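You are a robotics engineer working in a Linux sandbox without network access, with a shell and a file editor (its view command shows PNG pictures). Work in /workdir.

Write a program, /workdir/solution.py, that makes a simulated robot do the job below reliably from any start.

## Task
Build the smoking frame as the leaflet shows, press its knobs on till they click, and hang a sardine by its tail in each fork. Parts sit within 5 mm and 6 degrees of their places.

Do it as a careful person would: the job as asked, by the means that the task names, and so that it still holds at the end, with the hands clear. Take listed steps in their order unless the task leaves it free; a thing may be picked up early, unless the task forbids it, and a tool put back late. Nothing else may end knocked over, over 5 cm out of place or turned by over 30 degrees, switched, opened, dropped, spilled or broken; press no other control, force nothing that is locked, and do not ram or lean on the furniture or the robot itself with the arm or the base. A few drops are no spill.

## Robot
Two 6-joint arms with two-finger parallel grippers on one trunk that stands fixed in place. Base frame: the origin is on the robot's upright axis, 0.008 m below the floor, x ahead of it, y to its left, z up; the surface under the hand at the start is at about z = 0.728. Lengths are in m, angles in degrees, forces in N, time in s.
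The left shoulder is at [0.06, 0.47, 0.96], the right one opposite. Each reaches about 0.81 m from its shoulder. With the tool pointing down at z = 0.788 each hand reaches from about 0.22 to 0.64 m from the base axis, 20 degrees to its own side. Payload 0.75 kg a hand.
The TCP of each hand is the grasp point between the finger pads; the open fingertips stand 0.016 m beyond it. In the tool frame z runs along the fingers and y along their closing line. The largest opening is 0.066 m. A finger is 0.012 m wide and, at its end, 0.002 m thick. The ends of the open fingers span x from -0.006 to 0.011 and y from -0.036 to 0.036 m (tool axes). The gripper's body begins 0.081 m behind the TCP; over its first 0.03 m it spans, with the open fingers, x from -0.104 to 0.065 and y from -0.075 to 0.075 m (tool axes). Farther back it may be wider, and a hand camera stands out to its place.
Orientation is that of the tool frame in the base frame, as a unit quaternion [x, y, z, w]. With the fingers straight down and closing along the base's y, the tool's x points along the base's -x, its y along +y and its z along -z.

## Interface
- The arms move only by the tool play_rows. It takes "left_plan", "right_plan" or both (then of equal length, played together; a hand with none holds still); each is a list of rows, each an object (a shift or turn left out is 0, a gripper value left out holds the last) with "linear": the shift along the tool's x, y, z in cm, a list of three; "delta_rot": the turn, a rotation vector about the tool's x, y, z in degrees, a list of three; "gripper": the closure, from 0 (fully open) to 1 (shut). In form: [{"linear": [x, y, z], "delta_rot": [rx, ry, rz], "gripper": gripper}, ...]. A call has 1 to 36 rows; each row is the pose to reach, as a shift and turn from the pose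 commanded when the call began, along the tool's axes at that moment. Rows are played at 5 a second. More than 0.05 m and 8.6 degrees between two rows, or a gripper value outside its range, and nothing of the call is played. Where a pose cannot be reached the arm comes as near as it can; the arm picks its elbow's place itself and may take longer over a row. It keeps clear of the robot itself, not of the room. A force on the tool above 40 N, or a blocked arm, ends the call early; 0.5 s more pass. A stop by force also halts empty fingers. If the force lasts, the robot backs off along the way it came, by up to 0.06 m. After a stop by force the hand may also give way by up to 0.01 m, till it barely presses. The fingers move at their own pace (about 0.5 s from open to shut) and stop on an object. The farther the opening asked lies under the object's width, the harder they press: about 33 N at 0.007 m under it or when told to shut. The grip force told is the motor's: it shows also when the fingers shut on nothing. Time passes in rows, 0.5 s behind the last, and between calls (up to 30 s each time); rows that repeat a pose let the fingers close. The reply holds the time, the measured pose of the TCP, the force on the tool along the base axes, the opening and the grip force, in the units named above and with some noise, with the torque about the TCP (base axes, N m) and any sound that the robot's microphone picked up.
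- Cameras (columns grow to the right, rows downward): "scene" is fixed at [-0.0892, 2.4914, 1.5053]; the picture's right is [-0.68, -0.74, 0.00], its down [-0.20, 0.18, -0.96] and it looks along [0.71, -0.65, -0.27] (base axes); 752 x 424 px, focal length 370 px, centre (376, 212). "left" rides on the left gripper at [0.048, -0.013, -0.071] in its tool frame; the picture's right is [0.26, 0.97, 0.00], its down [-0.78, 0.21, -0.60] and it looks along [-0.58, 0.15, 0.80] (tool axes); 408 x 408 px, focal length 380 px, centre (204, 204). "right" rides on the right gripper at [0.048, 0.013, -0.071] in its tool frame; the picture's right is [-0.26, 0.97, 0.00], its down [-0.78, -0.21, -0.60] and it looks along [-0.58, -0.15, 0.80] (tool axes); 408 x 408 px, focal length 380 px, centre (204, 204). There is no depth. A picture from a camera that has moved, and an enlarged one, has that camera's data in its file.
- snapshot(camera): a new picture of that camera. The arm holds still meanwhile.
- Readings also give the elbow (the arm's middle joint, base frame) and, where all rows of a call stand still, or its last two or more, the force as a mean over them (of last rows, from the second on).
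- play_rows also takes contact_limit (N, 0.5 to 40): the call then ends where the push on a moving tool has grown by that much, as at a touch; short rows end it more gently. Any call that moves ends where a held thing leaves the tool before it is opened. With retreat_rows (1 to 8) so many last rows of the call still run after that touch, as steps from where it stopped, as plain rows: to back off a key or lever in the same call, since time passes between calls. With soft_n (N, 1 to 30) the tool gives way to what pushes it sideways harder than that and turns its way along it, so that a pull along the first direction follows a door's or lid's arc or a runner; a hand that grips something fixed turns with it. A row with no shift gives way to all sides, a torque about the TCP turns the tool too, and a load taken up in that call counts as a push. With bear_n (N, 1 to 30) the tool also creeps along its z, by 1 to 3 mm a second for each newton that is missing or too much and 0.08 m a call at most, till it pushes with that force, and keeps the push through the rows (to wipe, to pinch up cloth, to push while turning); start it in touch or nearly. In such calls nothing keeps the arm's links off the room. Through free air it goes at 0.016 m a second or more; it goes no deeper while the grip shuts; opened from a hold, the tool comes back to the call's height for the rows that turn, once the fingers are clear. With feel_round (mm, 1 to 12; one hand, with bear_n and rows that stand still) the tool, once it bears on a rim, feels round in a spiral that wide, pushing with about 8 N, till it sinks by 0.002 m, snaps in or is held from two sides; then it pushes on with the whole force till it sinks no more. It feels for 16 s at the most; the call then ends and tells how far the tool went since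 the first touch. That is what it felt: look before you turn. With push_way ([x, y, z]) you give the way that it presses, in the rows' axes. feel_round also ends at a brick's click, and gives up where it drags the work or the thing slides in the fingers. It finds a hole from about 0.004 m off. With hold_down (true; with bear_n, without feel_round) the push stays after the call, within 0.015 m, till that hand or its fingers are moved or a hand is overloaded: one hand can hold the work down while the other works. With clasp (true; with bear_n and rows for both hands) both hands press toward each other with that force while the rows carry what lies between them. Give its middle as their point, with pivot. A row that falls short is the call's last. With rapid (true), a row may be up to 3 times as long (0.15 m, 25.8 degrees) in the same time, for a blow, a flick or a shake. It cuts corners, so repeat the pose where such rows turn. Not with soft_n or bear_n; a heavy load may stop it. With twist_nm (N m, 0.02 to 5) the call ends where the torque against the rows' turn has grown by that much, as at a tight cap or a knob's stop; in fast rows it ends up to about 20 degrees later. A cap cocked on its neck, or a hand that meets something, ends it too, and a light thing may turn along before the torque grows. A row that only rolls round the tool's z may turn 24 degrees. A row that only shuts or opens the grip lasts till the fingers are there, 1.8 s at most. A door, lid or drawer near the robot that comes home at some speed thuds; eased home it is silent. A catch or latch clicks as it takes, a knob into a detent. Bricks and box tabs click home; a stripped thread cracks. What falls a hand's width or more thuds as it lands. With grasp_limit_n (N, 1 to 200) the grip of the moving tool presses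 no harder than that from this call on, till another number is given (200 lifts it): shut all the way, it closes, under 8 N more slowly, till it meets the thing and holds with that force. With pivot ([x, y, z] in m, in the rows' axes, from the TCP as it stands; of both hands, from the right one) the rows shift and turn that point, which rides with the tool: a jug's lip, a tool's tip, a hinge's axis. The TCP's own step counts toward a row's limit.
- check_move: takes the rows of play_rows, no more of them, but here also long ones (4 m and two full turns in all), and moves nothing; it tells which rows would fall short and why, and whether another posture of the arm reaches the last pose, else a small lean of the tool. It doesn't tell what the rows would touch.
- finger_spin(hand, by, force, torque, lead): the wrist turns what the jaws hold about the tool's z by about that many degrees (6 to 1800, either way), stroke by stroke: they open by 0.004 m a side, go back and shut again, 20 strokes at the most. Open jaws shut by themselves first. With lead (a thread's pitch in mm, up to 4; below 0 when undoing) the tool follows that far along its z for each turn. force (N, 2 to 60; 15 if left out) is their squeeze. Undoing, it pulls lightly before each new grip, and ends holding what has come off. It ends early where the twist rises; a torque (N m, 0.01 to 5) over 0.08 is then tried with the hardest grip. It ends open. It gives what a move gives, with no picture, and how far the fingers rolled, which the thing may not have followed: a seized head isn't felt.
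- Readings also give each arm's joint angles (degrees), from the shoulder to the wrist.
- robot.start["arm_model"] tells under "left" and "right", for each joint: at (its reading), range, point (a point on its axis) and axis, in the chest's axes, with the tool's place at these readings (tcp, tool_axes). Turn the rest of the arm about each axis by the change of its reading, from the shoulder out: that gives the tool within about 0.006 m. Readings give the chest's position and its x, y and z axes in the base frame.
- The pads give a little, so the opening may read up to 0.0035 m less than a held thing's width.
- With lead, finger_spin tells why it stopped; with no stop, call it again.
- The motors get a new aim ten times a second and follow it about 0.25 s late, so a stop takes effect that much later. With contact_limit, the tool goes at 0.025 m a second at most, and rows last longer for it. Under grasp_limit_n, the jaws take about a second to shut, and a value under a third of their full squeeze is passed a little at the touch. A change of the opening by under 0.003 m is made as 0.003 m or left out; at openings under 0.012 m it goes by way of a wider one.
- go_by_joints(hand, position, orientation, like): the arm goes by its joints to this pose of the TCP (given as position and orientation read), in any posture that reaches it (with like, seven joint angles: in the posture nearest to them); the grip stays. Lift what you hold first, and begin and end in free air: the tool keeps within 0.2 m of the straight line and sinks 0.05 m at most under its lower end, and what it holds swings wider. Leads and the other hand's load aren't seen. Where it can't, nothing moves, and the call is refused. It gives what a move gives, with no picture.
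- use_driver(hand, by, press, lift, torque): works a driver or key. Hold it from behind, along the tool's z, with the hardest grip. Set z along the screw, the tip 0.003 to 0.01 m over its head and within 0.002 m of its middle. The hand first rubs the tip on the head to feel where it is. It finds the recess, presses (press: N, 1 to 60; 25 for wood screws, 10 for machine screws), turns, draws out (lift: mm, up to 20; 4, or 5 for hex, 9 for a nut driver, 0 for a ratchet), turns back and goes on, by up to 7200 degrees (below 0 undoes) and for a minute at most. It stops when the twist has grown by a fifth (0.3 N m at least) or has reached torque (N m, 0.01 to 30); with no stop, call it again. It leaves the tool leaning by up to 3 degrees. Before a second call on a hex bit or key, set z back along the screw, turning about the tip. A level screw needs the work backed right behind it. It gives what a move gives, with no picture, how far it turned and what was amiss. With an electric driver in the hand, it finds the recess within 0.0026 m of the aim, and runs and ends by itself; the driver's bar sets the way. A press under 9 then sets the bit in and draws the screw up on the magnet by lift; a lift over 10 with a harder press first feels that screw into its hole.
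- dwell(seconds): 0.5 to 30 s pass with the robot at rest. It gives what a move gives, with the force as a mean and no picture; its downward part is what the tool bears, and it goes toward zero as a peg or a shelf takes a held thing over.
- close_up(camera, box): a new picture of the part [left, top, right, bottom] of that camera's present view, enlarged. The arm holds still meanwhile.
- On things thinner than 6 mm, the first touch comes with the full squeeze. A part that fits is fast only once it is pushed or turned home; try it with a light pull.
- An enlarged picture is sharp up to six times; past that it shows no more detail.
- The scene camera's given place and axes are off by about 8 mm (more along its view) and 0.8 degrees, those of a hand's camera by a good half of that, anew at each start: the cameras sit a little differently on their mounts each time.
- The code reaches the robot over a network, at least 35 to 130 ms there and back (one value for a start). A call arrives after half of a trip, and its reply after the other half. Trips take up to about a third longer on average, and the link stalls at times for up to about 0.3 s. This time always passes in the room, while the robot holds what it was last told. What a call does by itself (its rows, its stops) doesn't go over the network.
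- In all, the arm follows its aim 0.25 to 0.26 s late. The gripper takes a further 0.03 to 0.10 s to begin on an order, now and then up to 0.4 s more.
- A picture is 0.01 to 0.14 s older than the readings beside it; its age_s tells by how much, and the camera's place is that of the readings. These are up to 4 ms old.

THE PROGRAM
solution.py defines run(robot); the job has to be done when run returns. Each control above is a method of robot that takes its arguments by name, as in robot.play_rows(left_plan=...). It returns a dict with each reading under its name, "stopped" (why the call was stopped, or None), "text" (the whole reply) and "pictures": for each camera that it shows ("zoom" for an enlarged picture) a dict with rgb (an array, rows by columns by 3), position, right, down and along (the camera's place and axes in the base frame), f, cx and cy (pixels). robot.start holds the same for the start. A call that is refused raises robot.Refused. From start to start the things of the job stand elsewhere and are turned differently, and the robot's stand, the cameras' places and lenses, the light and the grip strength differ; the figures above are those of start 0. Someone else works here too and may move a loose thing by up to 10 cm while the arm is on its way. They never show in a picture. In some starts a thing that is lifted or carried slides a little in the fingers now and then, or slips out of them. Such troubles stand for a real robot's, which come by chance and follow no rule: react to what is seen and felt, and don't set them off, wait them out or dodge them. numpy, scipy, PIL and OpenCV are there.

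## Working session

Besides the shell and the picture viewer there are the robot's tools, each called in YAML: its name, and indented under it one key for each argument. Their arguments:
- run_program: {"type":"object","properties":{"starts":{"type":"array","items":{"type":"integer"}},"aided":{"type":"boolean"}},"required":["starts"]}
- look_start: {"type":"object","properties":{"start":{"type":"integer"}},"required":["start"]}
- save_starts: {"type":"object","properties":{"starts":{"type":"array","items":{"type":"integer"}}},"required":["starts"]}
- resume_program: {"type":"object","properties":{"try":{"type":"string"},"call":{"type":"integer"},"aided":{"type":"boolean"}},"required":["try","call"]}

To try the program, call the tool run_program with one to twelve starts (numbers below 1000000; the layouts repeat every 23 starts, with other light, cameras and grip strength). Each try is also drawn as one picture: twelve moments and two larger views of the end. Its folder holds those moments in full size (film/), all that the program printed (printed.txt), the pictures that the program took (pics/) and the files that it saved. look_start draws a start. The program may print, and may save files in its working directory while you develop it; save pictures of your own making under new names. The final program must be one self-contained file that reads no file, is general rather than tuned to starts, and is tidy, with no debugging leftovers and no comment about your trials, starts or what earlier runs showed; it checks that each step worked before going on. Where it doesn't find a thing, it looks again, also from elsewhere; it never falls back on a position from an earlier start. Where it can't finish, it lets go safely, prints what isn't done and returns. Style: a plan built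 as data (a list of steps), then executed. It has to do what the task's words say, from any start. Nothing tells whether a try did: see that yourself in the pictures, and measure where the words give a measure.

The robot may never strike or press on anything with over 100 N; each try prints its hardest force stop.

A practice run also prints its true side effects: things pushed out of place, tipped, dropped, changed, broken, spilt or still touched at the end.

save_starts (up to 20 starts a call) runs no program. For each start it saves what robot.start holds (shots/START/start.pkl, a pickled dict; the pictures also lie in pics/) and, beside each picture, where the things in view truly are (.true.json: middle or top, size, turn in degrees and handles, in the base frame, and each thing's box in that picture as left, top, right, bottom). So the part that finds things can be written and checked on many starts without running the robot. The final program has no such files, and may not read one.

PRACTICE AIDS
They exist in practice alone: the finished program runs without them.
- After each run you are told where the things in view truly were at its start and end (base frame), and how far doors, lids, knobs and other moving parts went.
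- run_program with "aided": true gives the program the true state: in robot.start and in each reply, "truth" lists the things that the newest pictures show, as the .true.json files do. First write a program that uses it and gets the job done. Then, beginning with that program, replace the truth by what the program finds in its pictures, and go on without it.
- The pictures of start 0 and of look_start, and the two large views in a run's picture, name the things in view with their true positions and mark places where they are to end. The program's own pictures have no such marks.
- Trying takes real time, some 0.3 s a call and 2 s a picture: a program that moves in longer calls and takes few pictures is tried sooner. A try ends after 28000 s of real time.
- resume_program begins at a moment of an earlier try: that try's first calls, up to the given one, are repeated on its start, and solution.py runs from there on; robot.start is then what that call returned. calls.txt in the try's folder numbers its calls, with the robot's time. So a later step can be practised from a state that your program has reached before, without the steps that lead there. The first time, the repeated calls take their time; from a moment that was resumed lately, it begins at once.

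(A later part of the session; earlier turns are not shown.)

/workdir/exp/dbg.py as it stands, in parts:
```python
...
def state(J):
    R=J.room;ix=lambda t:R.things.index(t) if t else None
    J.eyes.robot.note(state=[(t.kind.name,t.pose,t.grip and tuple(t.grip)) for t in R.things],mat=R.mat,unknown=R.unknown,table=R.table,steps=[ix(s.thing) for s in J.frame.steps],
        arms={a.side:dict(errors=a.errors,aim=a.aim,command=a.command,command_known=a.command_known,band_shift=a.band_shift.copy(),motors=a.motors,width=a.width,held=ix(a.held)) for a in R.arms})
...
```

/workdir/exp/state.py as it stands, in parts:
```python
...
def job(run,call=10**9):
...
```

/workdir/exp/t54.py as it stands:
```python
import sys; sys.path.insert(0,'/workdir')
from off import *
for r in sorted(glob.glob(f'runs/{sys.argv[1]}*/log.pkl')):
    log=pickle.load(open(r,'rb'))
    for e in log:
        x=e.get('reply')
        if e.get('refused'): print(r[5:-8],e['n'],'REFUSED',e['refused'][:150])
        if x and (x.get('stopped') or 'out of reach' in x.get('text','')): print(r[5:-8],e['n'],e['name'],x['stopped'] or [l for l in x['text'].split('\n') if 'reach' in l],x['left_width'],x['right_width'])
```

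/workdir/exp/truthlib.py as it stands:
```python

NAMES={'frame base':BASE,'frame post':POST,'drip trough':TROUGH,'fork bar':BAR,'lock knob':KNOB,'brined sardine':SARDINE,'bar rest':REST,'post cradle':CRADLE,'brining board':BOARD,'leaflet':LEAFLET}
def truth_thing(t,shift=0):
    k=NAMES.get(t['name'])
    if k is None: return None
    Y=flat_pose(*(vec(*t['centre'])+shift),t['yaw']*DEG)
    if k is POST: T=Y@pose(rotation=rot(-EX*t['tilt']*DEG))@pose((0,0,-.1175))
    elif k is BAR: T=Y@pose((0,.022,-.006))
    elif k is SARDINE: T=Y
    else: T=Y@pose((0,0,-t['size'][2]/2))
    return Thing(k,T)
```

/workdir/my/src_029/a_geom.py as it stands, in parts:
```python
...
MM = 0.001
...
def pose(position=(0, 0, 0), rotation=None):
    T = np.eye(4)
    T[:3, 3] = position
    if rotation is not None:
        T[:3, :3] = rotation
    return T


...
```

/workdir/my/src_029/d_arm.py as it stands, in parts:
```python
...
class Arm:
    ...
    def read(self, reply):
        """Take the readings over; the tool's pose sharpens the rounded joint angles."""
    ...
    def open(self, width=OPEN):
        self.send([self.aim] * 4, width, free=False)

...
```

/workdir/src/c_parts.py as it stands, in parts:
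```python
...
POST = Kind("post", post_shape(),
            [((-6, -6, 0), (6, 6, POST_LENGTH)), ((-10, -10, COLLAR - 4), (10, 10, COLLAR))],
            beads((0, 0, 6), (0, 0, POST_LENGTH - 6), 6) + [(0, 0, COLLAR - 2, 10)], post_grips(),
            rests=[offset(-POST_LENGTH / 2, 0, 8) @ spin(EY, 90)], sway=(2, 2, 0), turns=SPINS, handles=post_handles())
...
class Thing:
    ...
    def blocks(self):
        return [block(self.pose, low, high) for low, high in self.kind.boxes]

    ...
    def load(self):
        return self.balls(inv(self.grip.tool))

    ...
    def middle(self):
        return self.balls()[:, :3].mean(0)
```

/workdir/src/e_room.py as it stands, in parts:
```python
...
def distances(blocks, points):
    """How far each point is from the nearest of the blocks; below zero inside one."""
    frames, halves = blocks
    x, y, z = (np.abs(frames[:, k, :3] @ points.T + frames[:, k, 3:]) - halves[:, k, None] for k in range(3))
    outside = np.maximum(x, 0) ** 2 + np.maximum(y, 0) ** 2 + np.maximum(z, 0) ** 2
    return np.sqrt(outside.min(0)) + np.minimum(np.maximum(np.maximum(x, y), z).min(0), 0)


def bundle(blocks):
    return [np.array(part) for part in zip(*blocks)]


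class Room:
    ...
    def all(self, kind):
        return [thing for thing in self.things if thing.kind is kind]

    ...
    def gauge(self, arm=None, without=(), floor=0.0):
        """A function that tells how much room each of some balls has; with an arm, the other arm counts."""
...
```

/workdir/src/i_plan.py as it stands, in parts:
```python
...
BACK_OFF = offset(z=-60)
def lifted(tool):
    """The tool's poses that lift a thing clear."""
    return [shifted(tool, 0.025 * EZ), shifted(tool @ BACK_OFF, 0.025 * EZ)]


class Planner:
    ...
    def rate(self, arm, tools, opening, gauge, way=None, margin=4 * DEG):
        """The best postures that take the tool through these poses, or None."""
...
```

```bash
cd /workdir && cat src/c_parts.py; cat exp/state.py; cat exp/s.sh; cat build.sh
```

```text
# ---------------------------------------------------------------------------
# The kinds of things and the ways to grip them, in millimetres
# ---------------------------------------------------------------------------

SOCKET_X, SOCKET_Y, SOCKET_TOP, PLATE_TOP = 190.0, 32.0, 36.6, 7.0
SEAT_X, SEAT_Y = 86.0, -10.5
POST_LENGTH, COLLAR, BAR_HEIGHT, KNOB_HEIGHT, TROUGH_HEIGHT, BOARD_HEIGHT = 235.0, 210.0, 8.0, 31.0, 24.0, 10.0
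FORKS = (-145, -87, -29, 29, 87, 145)
NECK, FLATNESS = 63.4, 0.53
GIRTH = [(-93.5, 2), (-88, 6.7), (-78, 11.3), (-62, 15.1), (-44, 17.3), (-26, 17.7), (-8, 17.1),
         (12, 14.8), (32, 10.9), (48, 7.2), (NECK, 3.4)]
SPINS = [spin(EZ, a) for a in range(0, 360, 20)]
FLANKS = [np.eye(4), spin(EX, 180)]
CORNERS = ((1, 1), (-1, 1), (-1, -1), (1, -1))


def rounded(half_x, half_y, radius, z):
    return [(x * (half_x - radius) + radius * math.cos(a), y * (half_y - radius) + radius * math.sin(a), z)
            for k, (x, y) in enumerate(CORNERS) for a in (k + np.linspace(0, 1, 5)) * math.pi / 2]


def base_shape():
    """Origin under the plate's middle; x runs along it and the sockets stand on the +y side."""
    s = Shape()
    s.box((-209.4, -54.4, 0), (209.4, 54.4, PLATE_TOP))
    s.path([(x * 209.4, y * 54.4, PLATE_TOP) for x, y in CORNERS], closed=True)
    for side in (1, -1):
        s.turned([(11, PLATE_TOP), (11, SOCKET_TOP), (7.4, SOCKET_TOP)], range(3), at=(side * SOCKET_X, SOCKET_Y))
        rim = [[(side * SEAT_X + x * half_x, SEAT_Y + y * half_y, PLATE_TOP + rise) for x, y in CORNERS]
               for half_x, half_y, rise in ((82, 29.2, 0), (83.8, 30.8, 6), (83.8, 30.8, 0))]
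        for loop in rim:
            s.path(loop, closed=True)
        for k in range(4):
            s.solid([loop[j] for loop in rim for j in (k - 1, k)])
    return s


def post_shape():
    """Origin under the foot; z runs up to the pin."""
    s = Shape()
    s.turned([(4.9, 0), (6, 1.7), (6, COLLAR - 4), (10, COLLAR - 4), (10, COLLAR), (4, COLLAR),
              (4, POST_LENGTH - 4.4), (1.6, POST_LENGTH)], rings=(0, 3, 4, 7))
    return s


def knob_shape():
    """Origin under the hole; z runs up to the head."""
    s = Shape()
    s.turned([(12, 0), (12, 18), (14, 21), (14, 27), (10, KNOB_HEIGHT)], rings=(0, 2, 3, 4))
    return s


def trough_shape():
    """Origin under its middle; x runs along it."""
    s = Shape()
    s.path(rounded(80, 27, 6, TROUGH_HEIGHT), closed=True)
    s.path(rounded(78.8, 25.8, 5, TROUGH_HEIGHT), closed=True)
    s.solid(rounded(80, 27, 6, TROUGH_HEIGHT)[::2] + rounded(78, 25, 6, 0)[::2])
    return s


def bar_shape():
    """Origin under the middle of the line through the eyes; the forks point to -y."""
    s = Shape()
    s.box((-181, -8, 0), (181, 8, BAR_HEIGHT))
    for y, z in itertools.product((-8, 8), (0, BAR_HEIGHT)):
        s.path([(-181, y, z), (181, y, z)])
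    for x in (-SOCKET_X, SOCKET_X):
        s.turned([(4.4, 0), (12, 0), (12, BAR_HEIGHT), (4.4, BAR_HEIGHT)], range(4), at=(x, 0))
    for x, side in itertools.product(FORKS, (1, -1)):
        s.cone((x + side * 7.4, -8, 4.5), (x + side * 7.4, -44, 8.3), 1.8, 1.8)
        s.cone((x + side * 7.4, -44, 8.3), (x + side * 12.8, -55, 9.6), 1.8, 1.8)
    return s


def sardine_shape():
    """Origin in its middle; x runs to the tail and z through its flanks."""
    s = Shape()
    for (a, radius_a), (b, radius_b) in zip(GIRTH, GIRTH[1:]):
        s.cone((a, 0, 0), (b, 0, 0), radius_a, radius_b, flat=FLATNESS)
    s.path([(NECK, 3.4, 0), (93.5, 17.3, 0), (80, 0, 0), (93.5, -17.3, 0), (NECK, -3.4, 0)])
    for side in (1, -1):
        s.solid([(x, side * y, z) for x, y in ((NECK, -3.4), (NECK, 3.4), (93.5, 17.3), (80, 0)) for z in (-0.1, 0.1)])
    return s


def slab_shape(half_x, half_y, height):
    s = Shape()
    s.path([(x * half_x, y * half_y, height) for x, y in CORNERS], closed=True)
    return s


def finger_shape(side):
    """One finger in the tool's frame, with the gripper shut."""
    s = Shape()
    tip = np.array([(8.2, 1.5, 16), (8.2, 0, 16), (-1.9, 0, 16), (-1.9, 1.5, 16)]) * (1, side, 1)
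    waist = np.array([(17.5, 24, -33), (17.5, 5, -33), (-19.8, 5, -33), (-19.8, 24, -33)]) * (1, side, 1)
    root = np.array([(x, y, z) for x in (29, -30) for y in (7.5, 28) for z in (-50, -66)]) * (1, side, 1)
    s.solid([tip, waist])
    s.solid(np.vstack([waist, root]))
    s.path([(tip[0] + waist[0]) / 2, tip[0], tip[1], tip[2], waist[2]])
    return s


def hand_shape():
    """The gripper without its fingers, in the tool's frame."""
    s = Shape()
    for low, high in (((-33, -76, -118), (30, 76, -81)), ((-22, -62, -81), (20, 62, -62)),
                      ((-104, -26, -150), (-55, 26, -84)), ((25, -28, -100), (66, 28, -66)),
                      ((-58, -40, -230), (40, 40, -118))):
        s.box(low, high)
    return s


Grip = collections.namedtuple("Grip", "tool width opening cost")


def grips(point, way, across, width, depth, leans, room=10, cost=0.0):
    """Grips on a point from a way that leans about the closing line; the tips pass it by depth."""
    return [Grip(pose(vec(*point) * MM, axes_zy(rot(across * lean * DEG) @ way, across * flip))
                 @ pose(vec(-2.5, 0, depth - 16) * MM),
                 width * MM, min(width + 2 * room, 66) * MM, cost + (lean / 45) ** 2)
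            for lean in leans for flip in (1, -1)]


def both_ways(*values):
    return sorted({sign * value for value in values for sign in (1, -1)})


def post_grips():
    """About the middle; the shallow ones suit a hand that has to lean across a lying post."""
    return ([grip for T in SPINS for z, cost in ((120, 0), (145, 1), (90, 1.5))
             for grip in grips((0, 0, z), -T[:3, 0], T[:3, 1], 12, 7, both_ways(0, 15, 30, 42), room=7, cost=cost)]
            + [grip for T in SPINS @ spin(EZ, 10)
               for grip in grips((0, 0, 120), -T[:3, 0], T[:3, 1], 12, 4.5, both_ways(0, 30), room=5, cost=3)])


def knob_grips():
    return [grip for T in SPINS[:9] for z, leans in ((24, (0, 15, 30, 40, 50, 70, 90)), (19, (125,)))
            for grip in grips((0, 0, z), -EZ, T[:3, 1], 28, 10, both_ways(*leans), room=8)]


def trough_grips():
    return [grip for x in both_ways(0, 20, 40)
            for grip in grips((x, 0, 18), -EZ, EY, 54, 6, both_ways(0, 15, 30, 40, 48), cost=(x / 20) ** 2)]


def bar_grips():
    """Across the bar's middle, or across the two prongs of a fork next to it."""
    found = grips((0, 0, 4), -EZ, EY, 16, 5, both_ways(0, 15, 30, 40), room=7)
    for x, (y, z) in itertools.product(FORKS[2:4], ((-19, 5.6), (-33, 7.1))):
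        found += grips((x, y, z), -EZ, EX, 18.4, 6, both_ways(0, 15, 30, 42, 54), room=6, cost=(y / 20) ** 2)
    return found


def girth(x):
    return np.interp(x, *zip(*GIRTH))


def sardine_grips():
    return [grip for way in (EZ, -EZ) for x, cost in ((-20, 0), (-35, 0.5), (0, 1))
            for grip in grips((x, 0, 0), way, EY, 2 * girth(x), 5.5,
                              both_ways(0, 10, 20, 30, 42, 52), room=7, cost=cost)]


def base_handles():
    """A socket, or the rim of a seat."""
    return ([grip for x, T in itertools.product(both_ways(SOCKET_X), SPINS[:9])
             for grip in grips((x, SOCKET_Y, 27), -EZ, T[:3, 1], 22, 8, both_ways(0, 20, 35, 50))]
            + [grip for x, y in itertools.product(both_ways(40, 80, 120, 150), both_ways(30.3))
               for grip in grips((x, SEAT_Y + y, 14), -EZ, EY, 1, 3, both_ways(30, 48), cost=2)])


def post_handles():
    """Just above the socket."""
    return [grip for T in SPINS for grip in grips((0, 0, 50), -T[:3, 0], T[:3, 1], 12, 7, (-30, -42), room=8)]


def trough_handles():
    """Across an end, or by an end's wall."""
    return [grip for side in (1, -1) for grip in grips((side * 68, 0, 18), -EZ, EY, 54, 6, both_ways(30, 42, 52))
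            + grips((side * 79.4, 0, 21), -EZ, EX, 1.2, 6, both_ways(20, 32, 42))]


def sardine_handles():
    """By the head, the middle or the tail's root; a hand from askew behind an end turns the fish into line as it shuts."""
    found = []
    for (end, outward, cost), skew, roll in itertools.product(((-72, -1, 1), (-26, 0, 0), (48, 1, 1)), both_ways(0, 25, 42, 52), both_ways(0, 8, 16)):
        x, T = end * (1 - abs(skew) / 200), spin(EZ, skew) @ spin(EX, roll)
        if outward or not skew:
            found += grips((x, 0, -4.5), -T[:3, 2], T[:3, 1], 2 * girth(x), 4, outward * vec(30, 42, 50) if skew else both_ways(0, 15, 30, 42, 50),
                           room=6 + abs(skew) / 2.5, cost=cost + (roll / 12) ** 2 + (skew / 40) ** 4)
    return found


def knob_presses():
    """The shut fingers with their lowest corner a little above the head."""
    return [Grip(offset(z=KNOB_HEIGHT + 6) @ T @ spin(EY, 180 + lean) @ offset(5 * np.sign(lean) - 3.1, 0, -16), 0, 0, (lean / 35) ** 2)
            for T in SPINS for lean in both_ways(0, 15, 30, 45, 58)]


def beads(a, b, radius):
    """Balls along a line."""
    return [(*p, radius) for p in np.linspace(a, b, 2 + int(norm(vec(*a) - b) / max(1.5 * radius, 12)))]


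class Kind:
    """Boxes cover a thing as an obstacle and balls as a load; squeeze is the grip it bears (N).

    Rests are the poses in which it lies on a flat top, and sway is how far it may be turned out of
    them (degrees). Turns leave it as it was. Handles are grips by which it is drawn over the table.
    """

    def __init__(self, name, shape, boxes, balls=(), grips=(), squeeze=200,
                 rests=(np.eye(4),), sway=(0.5, 0.5, 3), turns=(np.eye(4),), handles=()):
        self.name, self.shape, self.boxes, self.grips, self.squeeze = name, shape, boxes, grips, squeeze
        self.rests, self.sway, self.turns, self.handles = rests, sway, turns, handles
        self.balls = np.array(balls, float).reshape(-1, 4) * MM


BASE = Kind("base", base_shape(),
            [((-210, -55, 0), (210, 55, PLATE_TOP))]
            + [((x - 11, SOCKET_Y - 11, 0), (x + 11, SOCKET_Y + 11, SOCKET_TOP)) for x in both_ways(SOCKET_X)],
            [(x, y, PLATE_TOP, 0) for x in (-210, 210) for y in (-55, 55)] + [(0, 0, PLATE_TOP, 0)]
            + [(x, SOCKET_Y, SOCKET_TOP - 11, 11) for x in both_ways(SOCKET_X)], handles=base_handles())
POST = Kind("post", post_shape(),
            [((-6, -6, 0), (6, 6, POST_LENGTH)), ((-10, -10, COLLAR - 4), (10, 10, COLLAR))],
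            beads((0, 0, 6), (0, 0, POST_LENGTH - 6), 6) + [(0, 0, COLLAR - 2, 10)], post_grips(),
            rests=[offset(-POST_LENGTH / 2, 0, 8) @ spin(EY, 90)], sway=(2, 2, 0), turns=SPINS, handles=post_handles())
TROUGH = Kind("trough", trough_shape(), [((-80, -27, 0), (80, 27, TROUGH_HEIGHT))],
              beads((-69, -16, 12), (69, -16, 12), 13) + beads((-69, 16, 12), (69, 16, 12), 13), trough_grips(),
              sway=(2, 1, 3), turns=SPINS[::9], handles=trough_handles())
BAR = Kind("fork bar", bar_shape(),
           [((-202, -12, 0), (202, 12, BAR_HEIGHT))] + [((x - 14, -56, 2), (x + 14, 0, 11)) for x in FORKS],
           beads((-194, 0, 5), (194, 0, 5), 8) + [(x + d, -50, 8, 6) for x in FORKS for d in (-10, 10)], bar_grips(),
           sway=(5, 1, 2))
KNOB = Kind("knob", knob_shape(), [((-14, -14, 0), (14, 14, KNOB_HEIGHT))],
            [(0, 0, 12, 14), (0, 0, 20, 15)], knob_grips(),
            rests=[np.eye(4), offset(-15, 0, 12) @ spin(EY, 84.6), offset(z=KNOB_HEIGHT) @ spin(EY, 180)],
            sway=(3, 1, 0), turns=SPINS)
SARDINE = Kind("sardine", sardine_shape(),
               [((-94, -18, -9), (20, 18, 9)), ((20, -14, -7), (70, 14, 7)), ((70, -18, -2), (94, 18, 2))],
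               [(x, y, 0, 9) for x in range(-60, 21, 20) for y in (-8, 8)] + [(-82, 0, 0, 9), (40, 0, 0, 8)]
               + [(NECK, 0, 0, 4), (91, -15, 0, 3), (91, 15, 0, 3)], sardine_grips(), squeeze=6.5,
               rests=[offset(z=9.4)], sway=(16, 4, 3), turns=FLANKS, handles=sardine_handles())
CRADLE = Kind("cradle", slab_shape(80, 22, 4),
              [((-80, -22, 0), (80, 22, 4))] + [((x - 8, -15, 0), (x + 8, 15, 18)) for x in (-66, 66)],
              [(x, y, 2, 2) for x in range(-70, 71, 20) for y in (-15, 15)])
REST = Kind("bar rest", Shape(), [((-124, -8, 0), (124, 8, 5))] + [((x - 9, -18, 0), (x + 9, 18, 14)) for x in (-115, 115)])
BOARD = Kind("board", slab_shape(102.5, 97.5, BOARD_HEIGHT), [((-103, -98, 0), (103, 98, BOARD_HEIGHT))],
             [(x, y, 5, 5) for x in both_ways(0, 45, 90) for y in both_ways(0, 43, 86)])
LEAFLET = Kind("leaflet", Shape(), [((-225, 0.35 * z - 106, z), (225, 106 - 0.35 * z, z + 55)) for z in range(0, 270, 55)])

HAND = hand_shape()
FINGERS = {side: finger_shape(side) for side in (1, -1)}
FINGER_INSIDE = [(6.8, 0.3, 14.5), (-1, 0, 14.5), (3, 0, 14.5), (-4.5, 1.2, 4), (-10, 2.7, -11), (10, 4.5, 6), (13, 11.5, -9)]
FINGER_OUTSIDE = [(7.5, -1, 18), (-2.8, -1, 17), (3, -1, 17.5), (-7.8, 0.5, 4), (-13.3, 2, -11), (12, 7.5, 6), (15, 14.5, -9)]


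class Thing:
    def __init__(self, kind, where):
        self.kind, self.pose = kind, where
        self.grip, self.members = None, [self]

    def blocks(self):
        return [block(self.pose, low, high) for low, high in self.kind.boxes]

    def balls(self, where=None):
        balls = self.kind.balls
        return np.column_stack([apply(self.pose if where is None else where, balls[:, :3]), balls[:, 3]])

    def load(self):
        return self.balls(inv(self.grip.tool))

    def around(self, x, y, z, radius):
        """Points that span a ball about one of the thing's points, in millimetres."""
        return self.point(x, y, z) + np.vstack([np.eye(3), -np.eye(3)]) * radius * MM

    def extent(self, margin=15):
        """Points that span the whole thing."""
        corners = np.array(self.kind.boxes, float).reshape(-1, 3)
        return apply(self.pose, np.array(list(itertools.product(*zip(corners.min(0) - margin, corners.max(0) + margin)))) * MM)

    def covers(self, point):
        """Whether a point lies over the thing's first box."""
        low, high = vec(*self.kind.boxes[0])[:, :2] * MM
        local = apply(inv(self.pose), point)[:2]
        return np.all((low < local) & (local < high))

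    def point(self, x, y, z):
        return apply(self.pose, vec(x, y, z) * MM)

    @property
    def level(self):
        """Its pose, but for a sardine's tilt."""
        return flat_pose(*self.pose[:3, 3], yaw_of(self.pose)) if self.kind is SARDINE else self.pose

    @property
    def middle(self):
        return self.balls()[:, :3].mean(0)
import os; os.environ['OMP_NUM_THREADS']='1';os.environ['OPENBLAS_NUM_THREADS']='1'
import sys; sys.path.insert(0,'/workdir')
from off import *
exec(open('/workdir/exp/truthlib.py').read())
KN={k.name:k for k in NAMES.values()}
def job(run,call=10**9):
    log,pics=load(run);J=Job(Fake(log,pics));R=J.room
    S=[e['kw'] for e in log if e['name']=='note' and 'state' in e['kw'] and e['n']<=call][-1]
    R.things=[Thing(KN[n],T) for n,T,g in S['state']];R.mat,R.unknown,R.table=S['mat'],S['unknown'],S['table']
    for t,(n,T,g) in zip(R.things,S['state']): t.grip=g and Grip(*g)
    for s,k in zip(J.frame.steps,S['steps']):
        if k is not None: s.thing=R.things[k];s.done=True
    J.frame.base=R.all(BASE)[0]
    for s in J.frame.steps:
        if s.thing:
            x=apply(inv(J.frame.base.pose),s.thing.middle)[0]/MM;o=min([o for o in J.frame.steps if o.kind is s.kind],key=lambda o:abs(o.x-x));s.x,o.x=o.x,s.x
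    for a in R.arms:
        d=dict(S['arms'][a.side]);a.learn(d.pop('errors'));h=d.pop('held');a.__dict__.update(d);a.held=None if h is None else R.things[h]
    return J
def say(c):
    if not c: return None
    T=c.thing.pose@c.grip.tool
    return f'{c.arm.side} {c.thing.kind.name} cost {c.cost:.1f} at {(c.grip.tool[:3,3]/MM).round()} skew {math.degrees(math.atan(-c.grip.tool[0,1]/(c.grip.tool[1,1]+1e-9))):.0f} lean/roll {(np.arcsin(T[2,:2])/DEG).round()} q {(c.pick.postures[1]/DEG).round()}'+(f' n {len(c.pick.way)}' if isinstance(c.pick.way,list) else '')
#!/bin/bash
# short story of runs: only troubles, slides, relays
for r in "$@"; do echo "== $r"; grep -E "^ *(slide|slid |sweep|END|Giving|Traceback|A knob|.*Error)|^the .*: |put .* None" /workdir/runs/$r/out.txt | sed 's/np.float64//g; s/ mm along the frame//; s/  */ /g' | uniq -c | sed 's/^ *1 //' | cut -c1-130; done
#!/bin/bash
cd /workdir; cat src/[a-y]_*.py exp/truthlib.py exp/dbg.py $1 exp/harness.py > solution.py; python3 -m py_compile solution.py
```

```bash
cd /workdir && cat src/h_steps.py
```

```text
# ---------------------------------------------------------------------------
# The steps of the job: where each thing goes, by which ways, and what is looked at
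# ---------------------------------------------------------------------------

class Way:
    """A thing's poses, measured from its place.

    The entry leads to the three poses of the core: the thing is looked at in the first, aimed finely
    in the second, and is in its place in the third. The close eases it into the pose in which it is let go.
    Facing tells whether the fingers have to point along the place's y or against it.
    """

    def __init__(self, core, cost=0.0, entry=(), close=(), facing=0):
        self.entry, self.core, self.close, self.cost, self.facing = entry, core, close, cost, facing
        self.path = [*entry, *core, *close]


def hanging_ways(hanging):
    """A sardine's ways into a fork: from the fork's side, or tail first through the frame and back."""
    ways = []
    for turn, yaw in itertools.product(SARDINE.turns, both_ways(0, 12)):
        def poses(*points):
            return [offset(y=y, z=z) @ spin(EZ, yaw) @ spin(EX, pitch) @ hanging @ turn for y, z, pitch in points]
        close = poses((0, 3.5, 0), (0, 0.5, 0))
        ways.append(Way(poses((-51, 6, 0), (-42, 6, 0), (-4, 3.5, 0)), (yaw / 12) ** 2, close=close, facing=1))
        ways += [Way(poses((-51, 6, pitch), (-42, 6, pitch), (-8, 4, pitch / 2)), (yaw / 12) ** 2 + pitch / 25,
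                     poses((110, -10, pitch), (70, z, pitch), (y, z, pitch)), close, facing=-1)
                 for y, z, pitch in ((-37, -37, 22), (-30, -34, 34), (-23, -31, 44))]
    return ways


class Step:
    """One thing brought to its place, x millimetres along the frame."""

    action = "bring"
    kind = None
    tip = (0, 0, 0)               # the thing's point that has to meet its place
    slack = (0.8, 0.8, 1.8)       # how finely that point is aimed, mm
    twist_slack = (0.7, 0.7, 5)   # and the thing's turn, degrees
    upright = np.eye(4)           # its pose in its place
    play = (2, 2, 3, 2, 2, 0)     # how far it is likely to settle from that, mm and degrees
    allowed = (3.5, 3.5, 3.5, 4, 4, 4)   # and how far it may
    slip = (3, 1.5, 2, 1.5, 3, 1.5)      # how far it is likely to be off in the hand
    rises = (10, 45)              # how steeply the other hand looks down on it, degrees
    ways = []

    def __init__(self, frame, x=0):
        self.frame, self.x = frame, x
        self.thing, self.watcher, self.done, self.tries = None, None, False, 0

    def __str__(self):
        return f"the {self.kind.name} at {self.x:+.0f} mm along the frame"

    def mates(self):
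        """The parts that the thing goes into or onto."""
        return [self.frame.base] + self.frame.parts(TROUGH)

    def sight_place(self, measure):
        """Measure the place and tie the pictures' cameras to it."""
        self.frame.sight(measure, [self.frame.base], self.place(), (2.5, 2.5, 2, 0, 0, 0.2))

    def tools(self, poses, thing):
        """The tool's poses that bring the held thing to these ones, which are measured from its place."""
        return [self.place() @ T @ thing.grip.tool for T in poses]

    def seat(self, thing):
        """The pose that the thing has in its place, turned as nearly as it is now."""
        return min((self.place() @ self.upright @ turn for turn in self.kind.turns), key=lambda T: gap(T, thing.pose)[1])


class ClearWay(Step):
    action = "clear"

    def __str__(self):
        return "the clearing of the posts' surroundings"


class StandPost(Step):
    kind = POST
    ways = [Way([offset(z=z) @ turn for z in (46, 33, 3)]) for turn in SPINS]

    def place(self):
        return self.frame.base.pose @ offset(self.x, SOCKET_Y, PLATE_TOP)

    def spots(self, post):
        return [self.frame.base.around(self.x, SOCKET_Y, SOCKET_TOP, 55), post.around(0, 0, COLLAR, 50)]


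class LayTrough(Step):
    kind = TROUGH
    slack, twist_slack, rises = (1.2, 1.2, 2), (1.5, 1.0, 0.8), (30, 70)
    play, allowed = (2, 2, 2, 3, 1.5, 1.5), (4.2, 4.2, 2.6, 4, 1.8, 4)
    ways = [Way([offset(y=25 * np.sign(tilt), z=z) @ spin(EX, -tilt) @ offset(y=-25 * np.sign(tilt)) @ turn
                 for z in (32, 9, 1.5)], abs(tilt) / 6) for turn in SPINS[::9] for tilt in both_ways(0, 6, 12, 18, 24)]

    def place(self):
        return self.frame.base.pose @ offset(self.x, SEAT_Y, PLATE_TOP)

    def spots(self, trough):
        return [trough.around(x, 0, 12, 70) for x in (-60, 60)]


class LayBar(Step):
    kind = BAR
    twist_slack, rises = (1.0, 0.45, 0.3), (20, 60)
    play, allowed = (1, 1, 3, 3, 0.8, 0.3), (3.5, 3.5, 3.5, 10, 1.2, 1.2)
    ways = [Way([offset(z=z) for z in (40, 29, 3)])]

    def mates(self):
        return self.frame.parts(POST)

    def place(self):
        a, b = (self.frame.part(POST, x) for x in both_ways(SOCKET_X))
        a, b = (post.point(0, 0, POST_LENGTH) - EZ * (POST_LENGTH - COLLAR) * MM for post in (a, b))
        return flat_pose(*(a + b) / 2, math.atan2(*(b - a)[1::-1]))

    def spots(self, bar):
        return [post.around(0, 0, POST_LENGTH, 50) for post in self.mates()]

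    def sight_place(self, measure):
        for post in self.mates():
            measure(post, post.pose, (0.7, 0.7, 1.5, 0.8, 0.8, 0)).anchor(post.pose)


class SetKnob(Step):
    kind = KNOB
    rises = (0, 30)
    upright = offset(z=3)
    play, allowed = (1, 1, 3, 3, 3, 0), (3.5, 3.5, 8, 10, 10, 4)
    ways = [Way([offset(z=z) @ turn for z in (30, 20, 7)]) for turn in SPINS]

    def mates(self):
        return [self.frame.part(POST, self.x), self.frame.part(BAR)]

    def place(self):
        return self.frame.part(POST, self.x).pose @ offset(z=COLLAR + BAR_HEIGHT)

    def spots(self, knob):
        return [self.frame.part(POST, self.x).around(0, 0, POST_LENGTH, 55)]

    def sight_place(self, measure):
        self.frame.sight(measure, self.mates(), self.place(), (2, 2, 1.5, 0.3, 0.3, 0.3))
        with contextlib.suppress(Lost):
            measure(self.frame.part(POST, self.x), self.place(), (0.5, 0.5, 0.3, 0.1, 0.1, 0))


class PressKnob(Step):
    action = "press"
    force = None   # at which it clicked

    def __str__(self):
        return f"the press on the knob at {self.x:+.0f} mm along the frame"


class HangSardine(Step):
    kind = SARDINE
    tip = (NECK, 0, 0)
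    slack, twist_slack, rises = (1, 2, 1.5), (3, 3, 4), (18, 55)
    upright = pose(rotation=axes_zy(EY, EX)) @ offset(-NECK)
    play, allowed = (1.5, 6, 2, 3, 3, 8), (6, 31, 7, 20, 20, 45)
    slip = (3, 1.5, 2, 6, 4, 5)
    ways = hanging_ways(upright)

    def mates(self):
        return self.frame.parts(BAR)

    def place(self):
        return self.frame.part(BAR).pose @ offset(self.x, -15, 1)

    def spots(self, sardine):
        fork = self.frame.part(BAR).around(self.x, -30, 5, 60)
        return [np.vstack([sardine.around(NECK + 8, 0, 0, 60), fork]), sardine.around(-65, 0, 0, 65)]

    def sight_place(self, measure):
        self.frame.sight(measure, self.mates(), self.place(), (2, 2.5, 1.5, 1.5, 0.3, 0.4))


class Review(Step):
    action = "review"

    def __str__(self):
        return "the last look at the sardines"


PLAN = ([(ClearWay, 0)]
        + [(StandPost, x) for x in both_ways(SOCKET_X)]
        + [(LayTrough, x) for x in both_ways(SEAT_X)]
        + [(LayBar, 0)]
        + [(SetKnob, x) for x in both_ways(SOCKET_X)]
        + [(PressKnob, x) for x in both_ways(SOCKET_X)]
        + [(HangSardine, x) for x in sorted(FORKS, key=abs, reverse=True)]
        + [(Review, 0)])


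class Frame:
    """The smoking frame, as far as it is built."""

    def __init__(self):
        self.base = None
        self.steps = [step(self, x) for step, x in PLAN]

    def open_steps(self):
        return [step for step in self.steps if not step.done]

    def reopen(self, *sorts):
        for step in self.steps:
            step.done = step.done and not isinstance(step, sorts)

    def whole(self):
        return [self.base] + [step.thing for step in self.steps if step.thing]

    def group(self, parts):
        """Some parts as one rigid thing, in the base's frame."""
        group = Thing(copy.copy(BASE), self.base.pose)
        group.kind.shape, group.members = Shape(), parts
        for part in parts:
            group.kind.shape.add(part.kind.shape, inv(group.pose) @ part.pose)
        return group

    def move(self, where, parts):
        """Take note that these parts have moved as the base would by going there."""
        change = where @ inv(self.base.pose)
        for part in parts:
            part.pose = change @ part.pose

    def sight(self, measure, parts, about, sigma):
        """Measure the frame, or its swaying top, by some parts, and tie the pictures' cameras to them."""
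        try:
            fit = measure(self.group(parts), about, sigma)
        except Lost:
            raise Lost(self.base) from None
        where = between(self.base.pose, fit.pose, 0.5 if norm(fit.x[:3]) < 5 * MM else 1)
        self.move(where, [part for part in self.whole() if self.base in parts or part.kind not in (BASE, TROUGH)])
        fit.anchor(where)

    def parts(self, kind):
        return [step.thing for step in self.steps if step.kind is kind and step.thing]

    def part(self, kind, x=0):
        return next(step.thing for step in self.steps if step.kind is kind and step.x == x)
```

```bash
cd /workdir && python3 exp/t54.py 029 2>&1 | grep -A12 start11 | cut -c1-330 | head -40; cat src/d_arm.py | sed -n 1,140p
```

```text
029_start11 127 play_rows ["left hand out of reach, approached as far as the arm can: row 7 (row 7: the arm would meet the robot's body; short by 0.006 m and 0.0 degrees)"] 0.0217 0.0661
029_start11 132 play_rows ["left hand out of reach, approached as far as the arm can: row 6 (row 6: the arm would meet the robot's body; short by 0.005 m and 0.0 degrees)"] 0.0224 0.0661
029_start11 137 play_rows ["left hand out of reach, approached as far as the arm can: row 7 (row 7: the arm would meet the robot's body; short by 0.006 m and 0.0 degrees)"] 0.0217 0.0661
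029_start11 142 play_rows ["left hand out of reach, approached as far as the arm can: row 6 (row 6: the arm would meet the robot's body; short by 0.005 m and 0.0 degrees)"] 0.0224 0.0661
029_start11 147 play_rows ["left hand out of reach, approached as far as the arm can: row 6 (row 6: the arm would meet the robot's body; short by 0.005 m and 0.0 degrees)"] 0.022 0.0661
029_start11 152 play_rows ["left hand out of reach, approached as far as the arm can: row 7 (row 7: the arm would meet the robot's body; short by 0.005 m and 0.0 degrees)"] 0.0217 0.0661
029_start15 633 play_rows stopped in row 6 (left hand): the held thing left the tool; the commanded pose is now the measured one 0.0 0.0661
029_start15 657 play_rows stopped in row 6 (left hand): the held thing left the tool; the commanded pose is now the measured one 0.0 0.0661
029_start15 720 play_rows stopped in row 4 (right hand): the held thing left the tool; the commanded pose is now the measured one 0.0657 0.0


# ---------------------------------------------------------------------------
# One arm: its readings, its calibration and moves that allow for soft joints
# ---------------------------------------------------------------------------

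class Trouble(Exception):
    """A step did not work; it may be tried again."""


class Stopped(Trouble):
    """A move ended early."""


class Missing(Trouble):
    """The whole table was searched in vain."""


class Lost(Trouble):
    """A thing is not where it was expected."""

    def __init__(self, thing):
        super().__init__(f"the {thing.kind.name} is not to be seen where it was expected")
        self.thing = thing


class Arm:
    """Poses and postures here are true ones; only the rows sent are in the motors' terms."""

    OPEN = 0.066
    STIFFNESS = vec(43, 265, 227, 78, 37, 10)   # of each joint, N m a radian
    # The arm's unknown errors, each with the size to be expected of it.
    DOUBT = np.r_[
        [4 * MM] * 3, [0.5 * DEG] * 3,        # 0: the camera's shift and turn on its mount
        vec(2, 1.5, 1.5, 4, 3, 4) * DEG,      # 6: the joints' offsets
        vec(0.05, 0.05, 0.2, 0.2) * DEG,      # 12: how the four loaded joints give under a torque
        [4 * MM] * 3, [0.4 * DEG] * 2,        # 16: the shoulder's shift and lean
        [1 * MM] * 3]                         # 21: the links' lengths and sideways offset

    def __init__(self, robot, side):
        start = robot.start
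        model = start["arm_model"][side]
        self.robot, self.side = robot, side
        self.kin = self.nominal = Kinematics(model, vec(*start["chest position"]))
        self.motors = np.array(model["at"])[Kinematics.JOINTS] * DEG
        self.stated_mount = inv(self.nominal.forward(self.motors)) @ self.stated_camera(start["pictures"][side])
        self.errors = np.zeros(len(self.DOUBT))
        self.read(start)
        self.band_shift = np.zeros((2, 6))
        self.aim = self.motors + self.band(self.motors).mean(0)
        self.command = self.nominal.forward(self.aim)
        self.command_known = False
        self.held, self.bound_for, self.way_out = None, [], []
        self.sounds = collections.Counter()
        self.lens = self.develop(start["pictures"][side])

    @staticmethod
    def stated_camera(data):
        u, _, v = np.linalg.svd(np.column_stack([data["right"], data["down"], data["along"]]))
        return pose(data["position"], u @ v)

    def call(self, control, **arguments):
        """Use one of the robot's controls, and take note of what was heard meanwhile."""
        reply = getattr(self.robot, control)(**arguments)
        self.sounds.update(re.findall("[a-z]+", " ".join(re.findall("heard: (.*)", reply["text"]))))
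        return reply

    def read(self, reply):
        """Take the readings over; the tool's pose sharpens the rounded joint angles."""
        q = np.array(reply[self.side + "_joint angles"])[Kinematics.JOINTS] * DEG
        T, J = self.nominal.forward(q), self.nominal.jacobian(q)
        turn = rotvec(Rotation.from_quat(reply[self.side + "_orientation"]).as_matrix() @ T[:3, :3].T)
        miss = np.r_[reply[self.side + "_position"] - T[:3, 3], turn, np.zeros(6)]
        weight = 1 / np.r_[[0.12 * MM] * 3, [0.07 * DEG] * 3, [0.03 * DEG] * 6]
        self.motors = q + np.linalg.lstsq(np.vstack([J, np.eye(6)]) * weight[:, None], miss * weight, rcond=None)[0]
        self.width = reply[self.side + "_width"]
        self.force = vec(*reply[self.side + "_wrist_force"])

    def weight(self, q):
        """The torque of the arm's own weight about each joint."""
        T, points, axes = self.nominal.chain(q)
        torque = np.zeros(6)
        for mass, centre, joints in ((0.8, (points[1] + points[2]) / 2, 2), (0.75, (points[2] + points[3]) / 2, 3),
                                     (0.8, apply(T, (-0.01, 0, -0.11)), 6)):
            lever = centre - points[:joints]
            torque[:joints] += 9.81 * mass * (lever[:, 0] * axes[:joints, 1] - lever[:, 1] * axes[:joints, 0])
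        return torque

    def band(self, q):
        """How far each joint's aim has to be from it to move it down and up, against weight and friction."""
        torque = self.weight(q)
        sag = torque * vec(0, 0.16, 0.17, 0.7, 0.38, 0)
        friction = np.abs(torque) * 0.07 + vec(0.29, 0.21, 0.22, 0.1, 0.08, 0.27)
        return np.array([-sag - friction, -sag + friction]) * DEG + self.band_shift

    def feel_band(self, before, aims):
        """Shift the bands by how far the joints fell short of where these aims should have dragged them."""
        low, high = self.band(self.motors)
        expected = before
        for aim in aims:
            expected = np.clip(expected, aim - high, aim - low)
        short = np.clip(expected - self.motors, -0.6 * DEG, 0.6 * DEG)
        upward = aims[-1] - self.motors > (low + high) / 2
        self.band_shift += short * np.where([~upward, upward], 0.3, 0.2)
        middle = self.band_shift.mean(0)
        self.band_shift = middle + np.clip(self.band_shift - middle, -0.1 * (high - low), 0.1 * (high - low))

    def misreading(self, motors, errors):
        return errors[6:12] + np.r_[0, errors[12:16], 0] * self.weight(motors)

    def steady(self, q):
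        """Whether the arm's weight takes up the play of its shoulder."""
        return self.weight(q)[1] > 2.0

    def body(self, errors):
        return self.nominal.altered(errors[16:19], errors[19:21], errors[21:24])

    def learn(self, errors):
        self.errors, self.kin = errors, self.body(errors)

    def mount(self, errors=None):
        errors = self.errors if errors is None else errors
        return pose(self.stated_mount[:3, 3] + errors[:3], rot(errors[3:6]) @ self.stated_mount[:3, :3])

    def camera(self, motors, errors):
        return self.body(errors).forward(motors + self.misreading(motors, errors)) @ self.mount(errors)

    @property
    def q(self):
        return self.motors + self.misreading(self.motors, self.errors)

    @property
    def tool(self):
        return self.kin.forward(self.q)

    # -- pictures

    def finger_place(self, side, width, errors=None):
        return inv(self.mount(errors)) @ pose((0, side * width / 2, 0))
```

```bash
cd /workdir && cat > exp/t60.py <<'E'
exec(open('/workdir/exp/state.py').read())
J=job('029_start11',126);P=J.planner;R=J.room
post=min(R.all(POST),key=lambda t:t.middle[0]);print(post.pose.round(3),R.table)
g=R.gauge(without=[post]);tb=bundle(R.TRUNK);ob=bundle([b for t in R.things if t is not post for b in t.blocks()])
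for arm in R.arms:
  for k,grip in enumerate(POST.grips):
    tool=post.pose@grip.tool
    if tool[2,2]>-0.45 or abs(tool[2,1])>0.7: continue
    o=P.rate(arm,[tool@BACK_OFF,tool]+lifted(tool),grip.opening,lambda b:np.ones(len(b)))
    if not o: continue
    balls=np.vstack([R.balls(arm,q,grip.opening) for q in o.postures])
    tr=(distances(tb,balls[:,:3])-balls[:,3]).min()
    ot=((np.minimum(distances(ob,balls[:,:3]),balls[:,2]-R.table)-balls[:,3])/balls[:,3]).min()
    if tr>-0.012: print(arm.side,k,(grip.tool[2,3]/MM).round(),tool[:3,2].round(2),tool[2,1].round(2),'cost',round(o.cost,1),'trunk',round(tr/MM,1),'other',round(ot,2))
log,pics=load('029_start11')
for e in log:
    if e['name']=='play_rows' and 150<=e['n']<=165: print(e['n'],e['r']['left_position'],Rotation.from_quat(e['r']['left_orientation']).as_matrix()[:,2].round(2),e['r']['left_width'])
E
python3 exp/t60.py
```

```text
[[ 0.004 -0.991 -0.136  0.213]
 [-0.004 -0.136  0.991  0.245]
 [-1.    -0.004 -0.004  0.734]
 [ 0.     0.     0.     1.   ]] 0.7158084993277689
left 426 117.0 [-0.33 -0.05 -0.94] -0.34 cost 0.3 trunk -10.2 other 0.97
left 427 122.0 [-0.33 -0.05 -0.94] 0.34 cost 0.5 trunk -11.3 other 0.98
left 428 115.0 [-0.36  0.21 -0.91] -0.34 cost 0.1 trunk -10.2 other 0.43
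left 429 120.0 [-0.36  0.21 -0.91] 0.34 cost 0.6 trunk -8.5 other 0.13
left 442 140.0 [-0.36  0.21 -0.91] -0.34 cost 0.2 trunk -11.7 other 0.22
left 443 145.0 [-0.36  0.21 -0.91] 0.34 cost 0.6 trunk -11.9 other -0.07
left 452 90.0 [-0.29 -0.3  -0.91] -0.34 cost 0.4 trunk -9.3 other 0.32
left 453 95.0 [-0.29 -0.3  -0.91] 0.34 cost 0.4 trunk -11.0 other 0.64
left 454 87.0 [-0.33 -0.05 -0.94] -0.34 cost 0.2 trunk -6.1 other 1.22
left 455 92.0 [-0.33 -0.05 -0.94] 0.34 cost 0.5 trunk -7.2 other 1.23
left 456 85.0 [-0.36  0.21 -0.91] -0.34 cost 0.1 trunk -9.9 other 0.67
left 457 90.0 [-0.36  0.21 -0.91] 0.34 cost 0.6 trunk -8.0 other 0.37
left 464 122.0 [-0.48 -0.57 -0.66] -0.64 cost 0.4 trunk -3.8 other -2.63
left 465 127.0 [-0.48 -0.57 -0.66] 0.64 cost 0.3 trunk -7.3 other -2.5
left 466 120.0 [-0.58 -0.34 -0.74] -0.64 cost 0.3 trunk -1.8 other -2.61
left 467 125.0 [-0.58 -0.34 -0.74] 0.64 cost 0.3 trunk -1.9 other -2.35
left 468 117.0 [-0.63 -0.09 -0.77] -0.64 cost 0.2 trunk -1.2 other -1.88
left 469 122.0 [-0.63 -0.09 -0.77] 0.64 cost 0.4 trunk -1.3 other -1.87
left 470 115.0 [-0.65  0.17 -0.74] -0.64 cost 0.2 trunk -0.4 other -2.32
left 471 120.0 [-0.65  0.17 -0.74] 0.64 cost 0.4 trunk -0.4 other -2.56
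left 472 113.0 [-0.62  0.42 -0.67] -0.64 cost 0.2 trunk -0.2 other -2.5
left 473 118.0 [-0.62  0.42 -0.67] 0.64 cost 0.5 trunk -0.4 other -2.65
left 474 112.0 [-0.56  0.6  -0.57] -0.64 cost 0.2 trunk -1.9 other -2.41
left 475 116.0 [-0.56  0.6  -0.57] 0.64 cost 0.6 trunk -0.9 other -2.58
left 478 147.0 [-0.48 -0.57 -0.66] -0.64 cost 0.4 trunk -7.2 other -2.43
left 479 152.0 [-0.48 -0.57 -0.66] 0.64 cost 0.2 trunk -10.7 other -2.71
left 480 145.0 [-0.58 -0.34 -0.74] -0.64 cost 0.3 trunk -3.9 other -2.81
left 481 150.0 [-0.58 -0.34 -0.74] 0.64 cost 0.3 trunk -4.8 other -2.55
left 482 142.0 [-0.63 -0.09 -0.77] -0.64 cost 0.3 trunk -3.3 other -2.08
left 483 148.0 [-0.63 -0.09 -0.77] 0.64 cost 0.4 trunk -3.3 other -2.07
left 484 140.0 [-0.65  0.17 -0.74] -0.64 cost 0.2 trunk -3.7 other -2.52
left 485 145.0 [-0.65  0.17 -0.74] 0.64 cost 0.4 trunk -3.7 other -2.76
left 486 138.0 [-0.62  0.42 -0.67] -0.64 cost 0.2 trunk -3.3 other -2.71
left 487 143.0 [-0.62  0.42 -0.67] 0.64 cost 0.5 trunk -3.0 other -2.45
left 488 137.0 [-0.56  0.6  -0.57] -0.64 cost 0.2 trunk -5.3 other -2.62
left 489 141.0 [-0.56  0.6  -0.57] 0.64 cost 0.6 trunk -4.3 other -2.37
left 490 94.0 [-0.38 -0.73 -0.57] -0.64 cost 0.6 trunk -11.6 other -2.81
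left 492 92.0 [-0.48 -0.57 -0.66] -0.64 cost 0.4 trunk 0.3 other -2.76
left 493 97.0 [-0.48 -0.57 -0.66] 0.64 cost 0.3 trunk -3.2 other -2.26
left 494 90.0 [-0.58 -0.34 -0.74] -0.64 cost 0.3 trunk 1.9 other -2.37
left 495 95.0 [-0.58 -0.34 -0.74] 0.64 cost 0.3 trunk 1.7 other -2.1
left 496 87.0 [-0.63 -0.09 -0.77] -0.64 cost 0.2 trunk 2.9 other -1.64
left 497 92.0 [-0.63 -0.09 -0.77] 0.64 cost 0.4 trunk 2.8 other -1.63
left 498 85.0 [-0.65  0.17 -0.74] -0.64 cost 0.2 trunk 3.5 other -2.08
left 499 90.0 [-0.65  0.17 -0.74] 0.64 cost 0.5 trunk 3.6 other -2.32
left 500 83.0 [-0.62  0.42 -0.67] -0.64 cost 0.2 trunk 2.9 other -2.26
left 501 88.0 [-0.62  0.42 -0.67] 0.64 cost 0.5 trunk 3.0 other -2.74
left 502 82.0 [-0.56  0.6  -0.57] -0.64 cost 0.2 trunk 2.2 other -2.17
left 503 86.0 [-0.56  0.6  -0.57] 0.64 cost 0.6 trunk 2.7 other -2.82
left 818 117.0 [-0.49 -0.07 -0.87] -0.5 cost 0.2 trunk -0.9 other 1.96
left 819 122.0 [-0.49 -0.07 -0.87] 0.5 cost 0.4 trunk -1.0 other 1.99
left 820 112.0 [-0.49  0.43 -0.75] -0.5 cost 0.1 trunk -5.0 other 0.99
left 821 116.0 [-0.49  0.43 -0.75] 0.5 cost 0.6 trunk -3.5 other 0.75Traceback (most recent call last):
  File "/workdir/exp/t60.py", line 17, in <module>
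    if e['name']=='play_rows' and 150<=e['n']<=165: print(e['n'],e['r']['left_position'],Rotation.from_quat(e['r']['left_orientation']).as_matrix()[:,2].round(2),e['r']['left_width'])
                                                                 ~^^^^^
KeyError: 'r'
```

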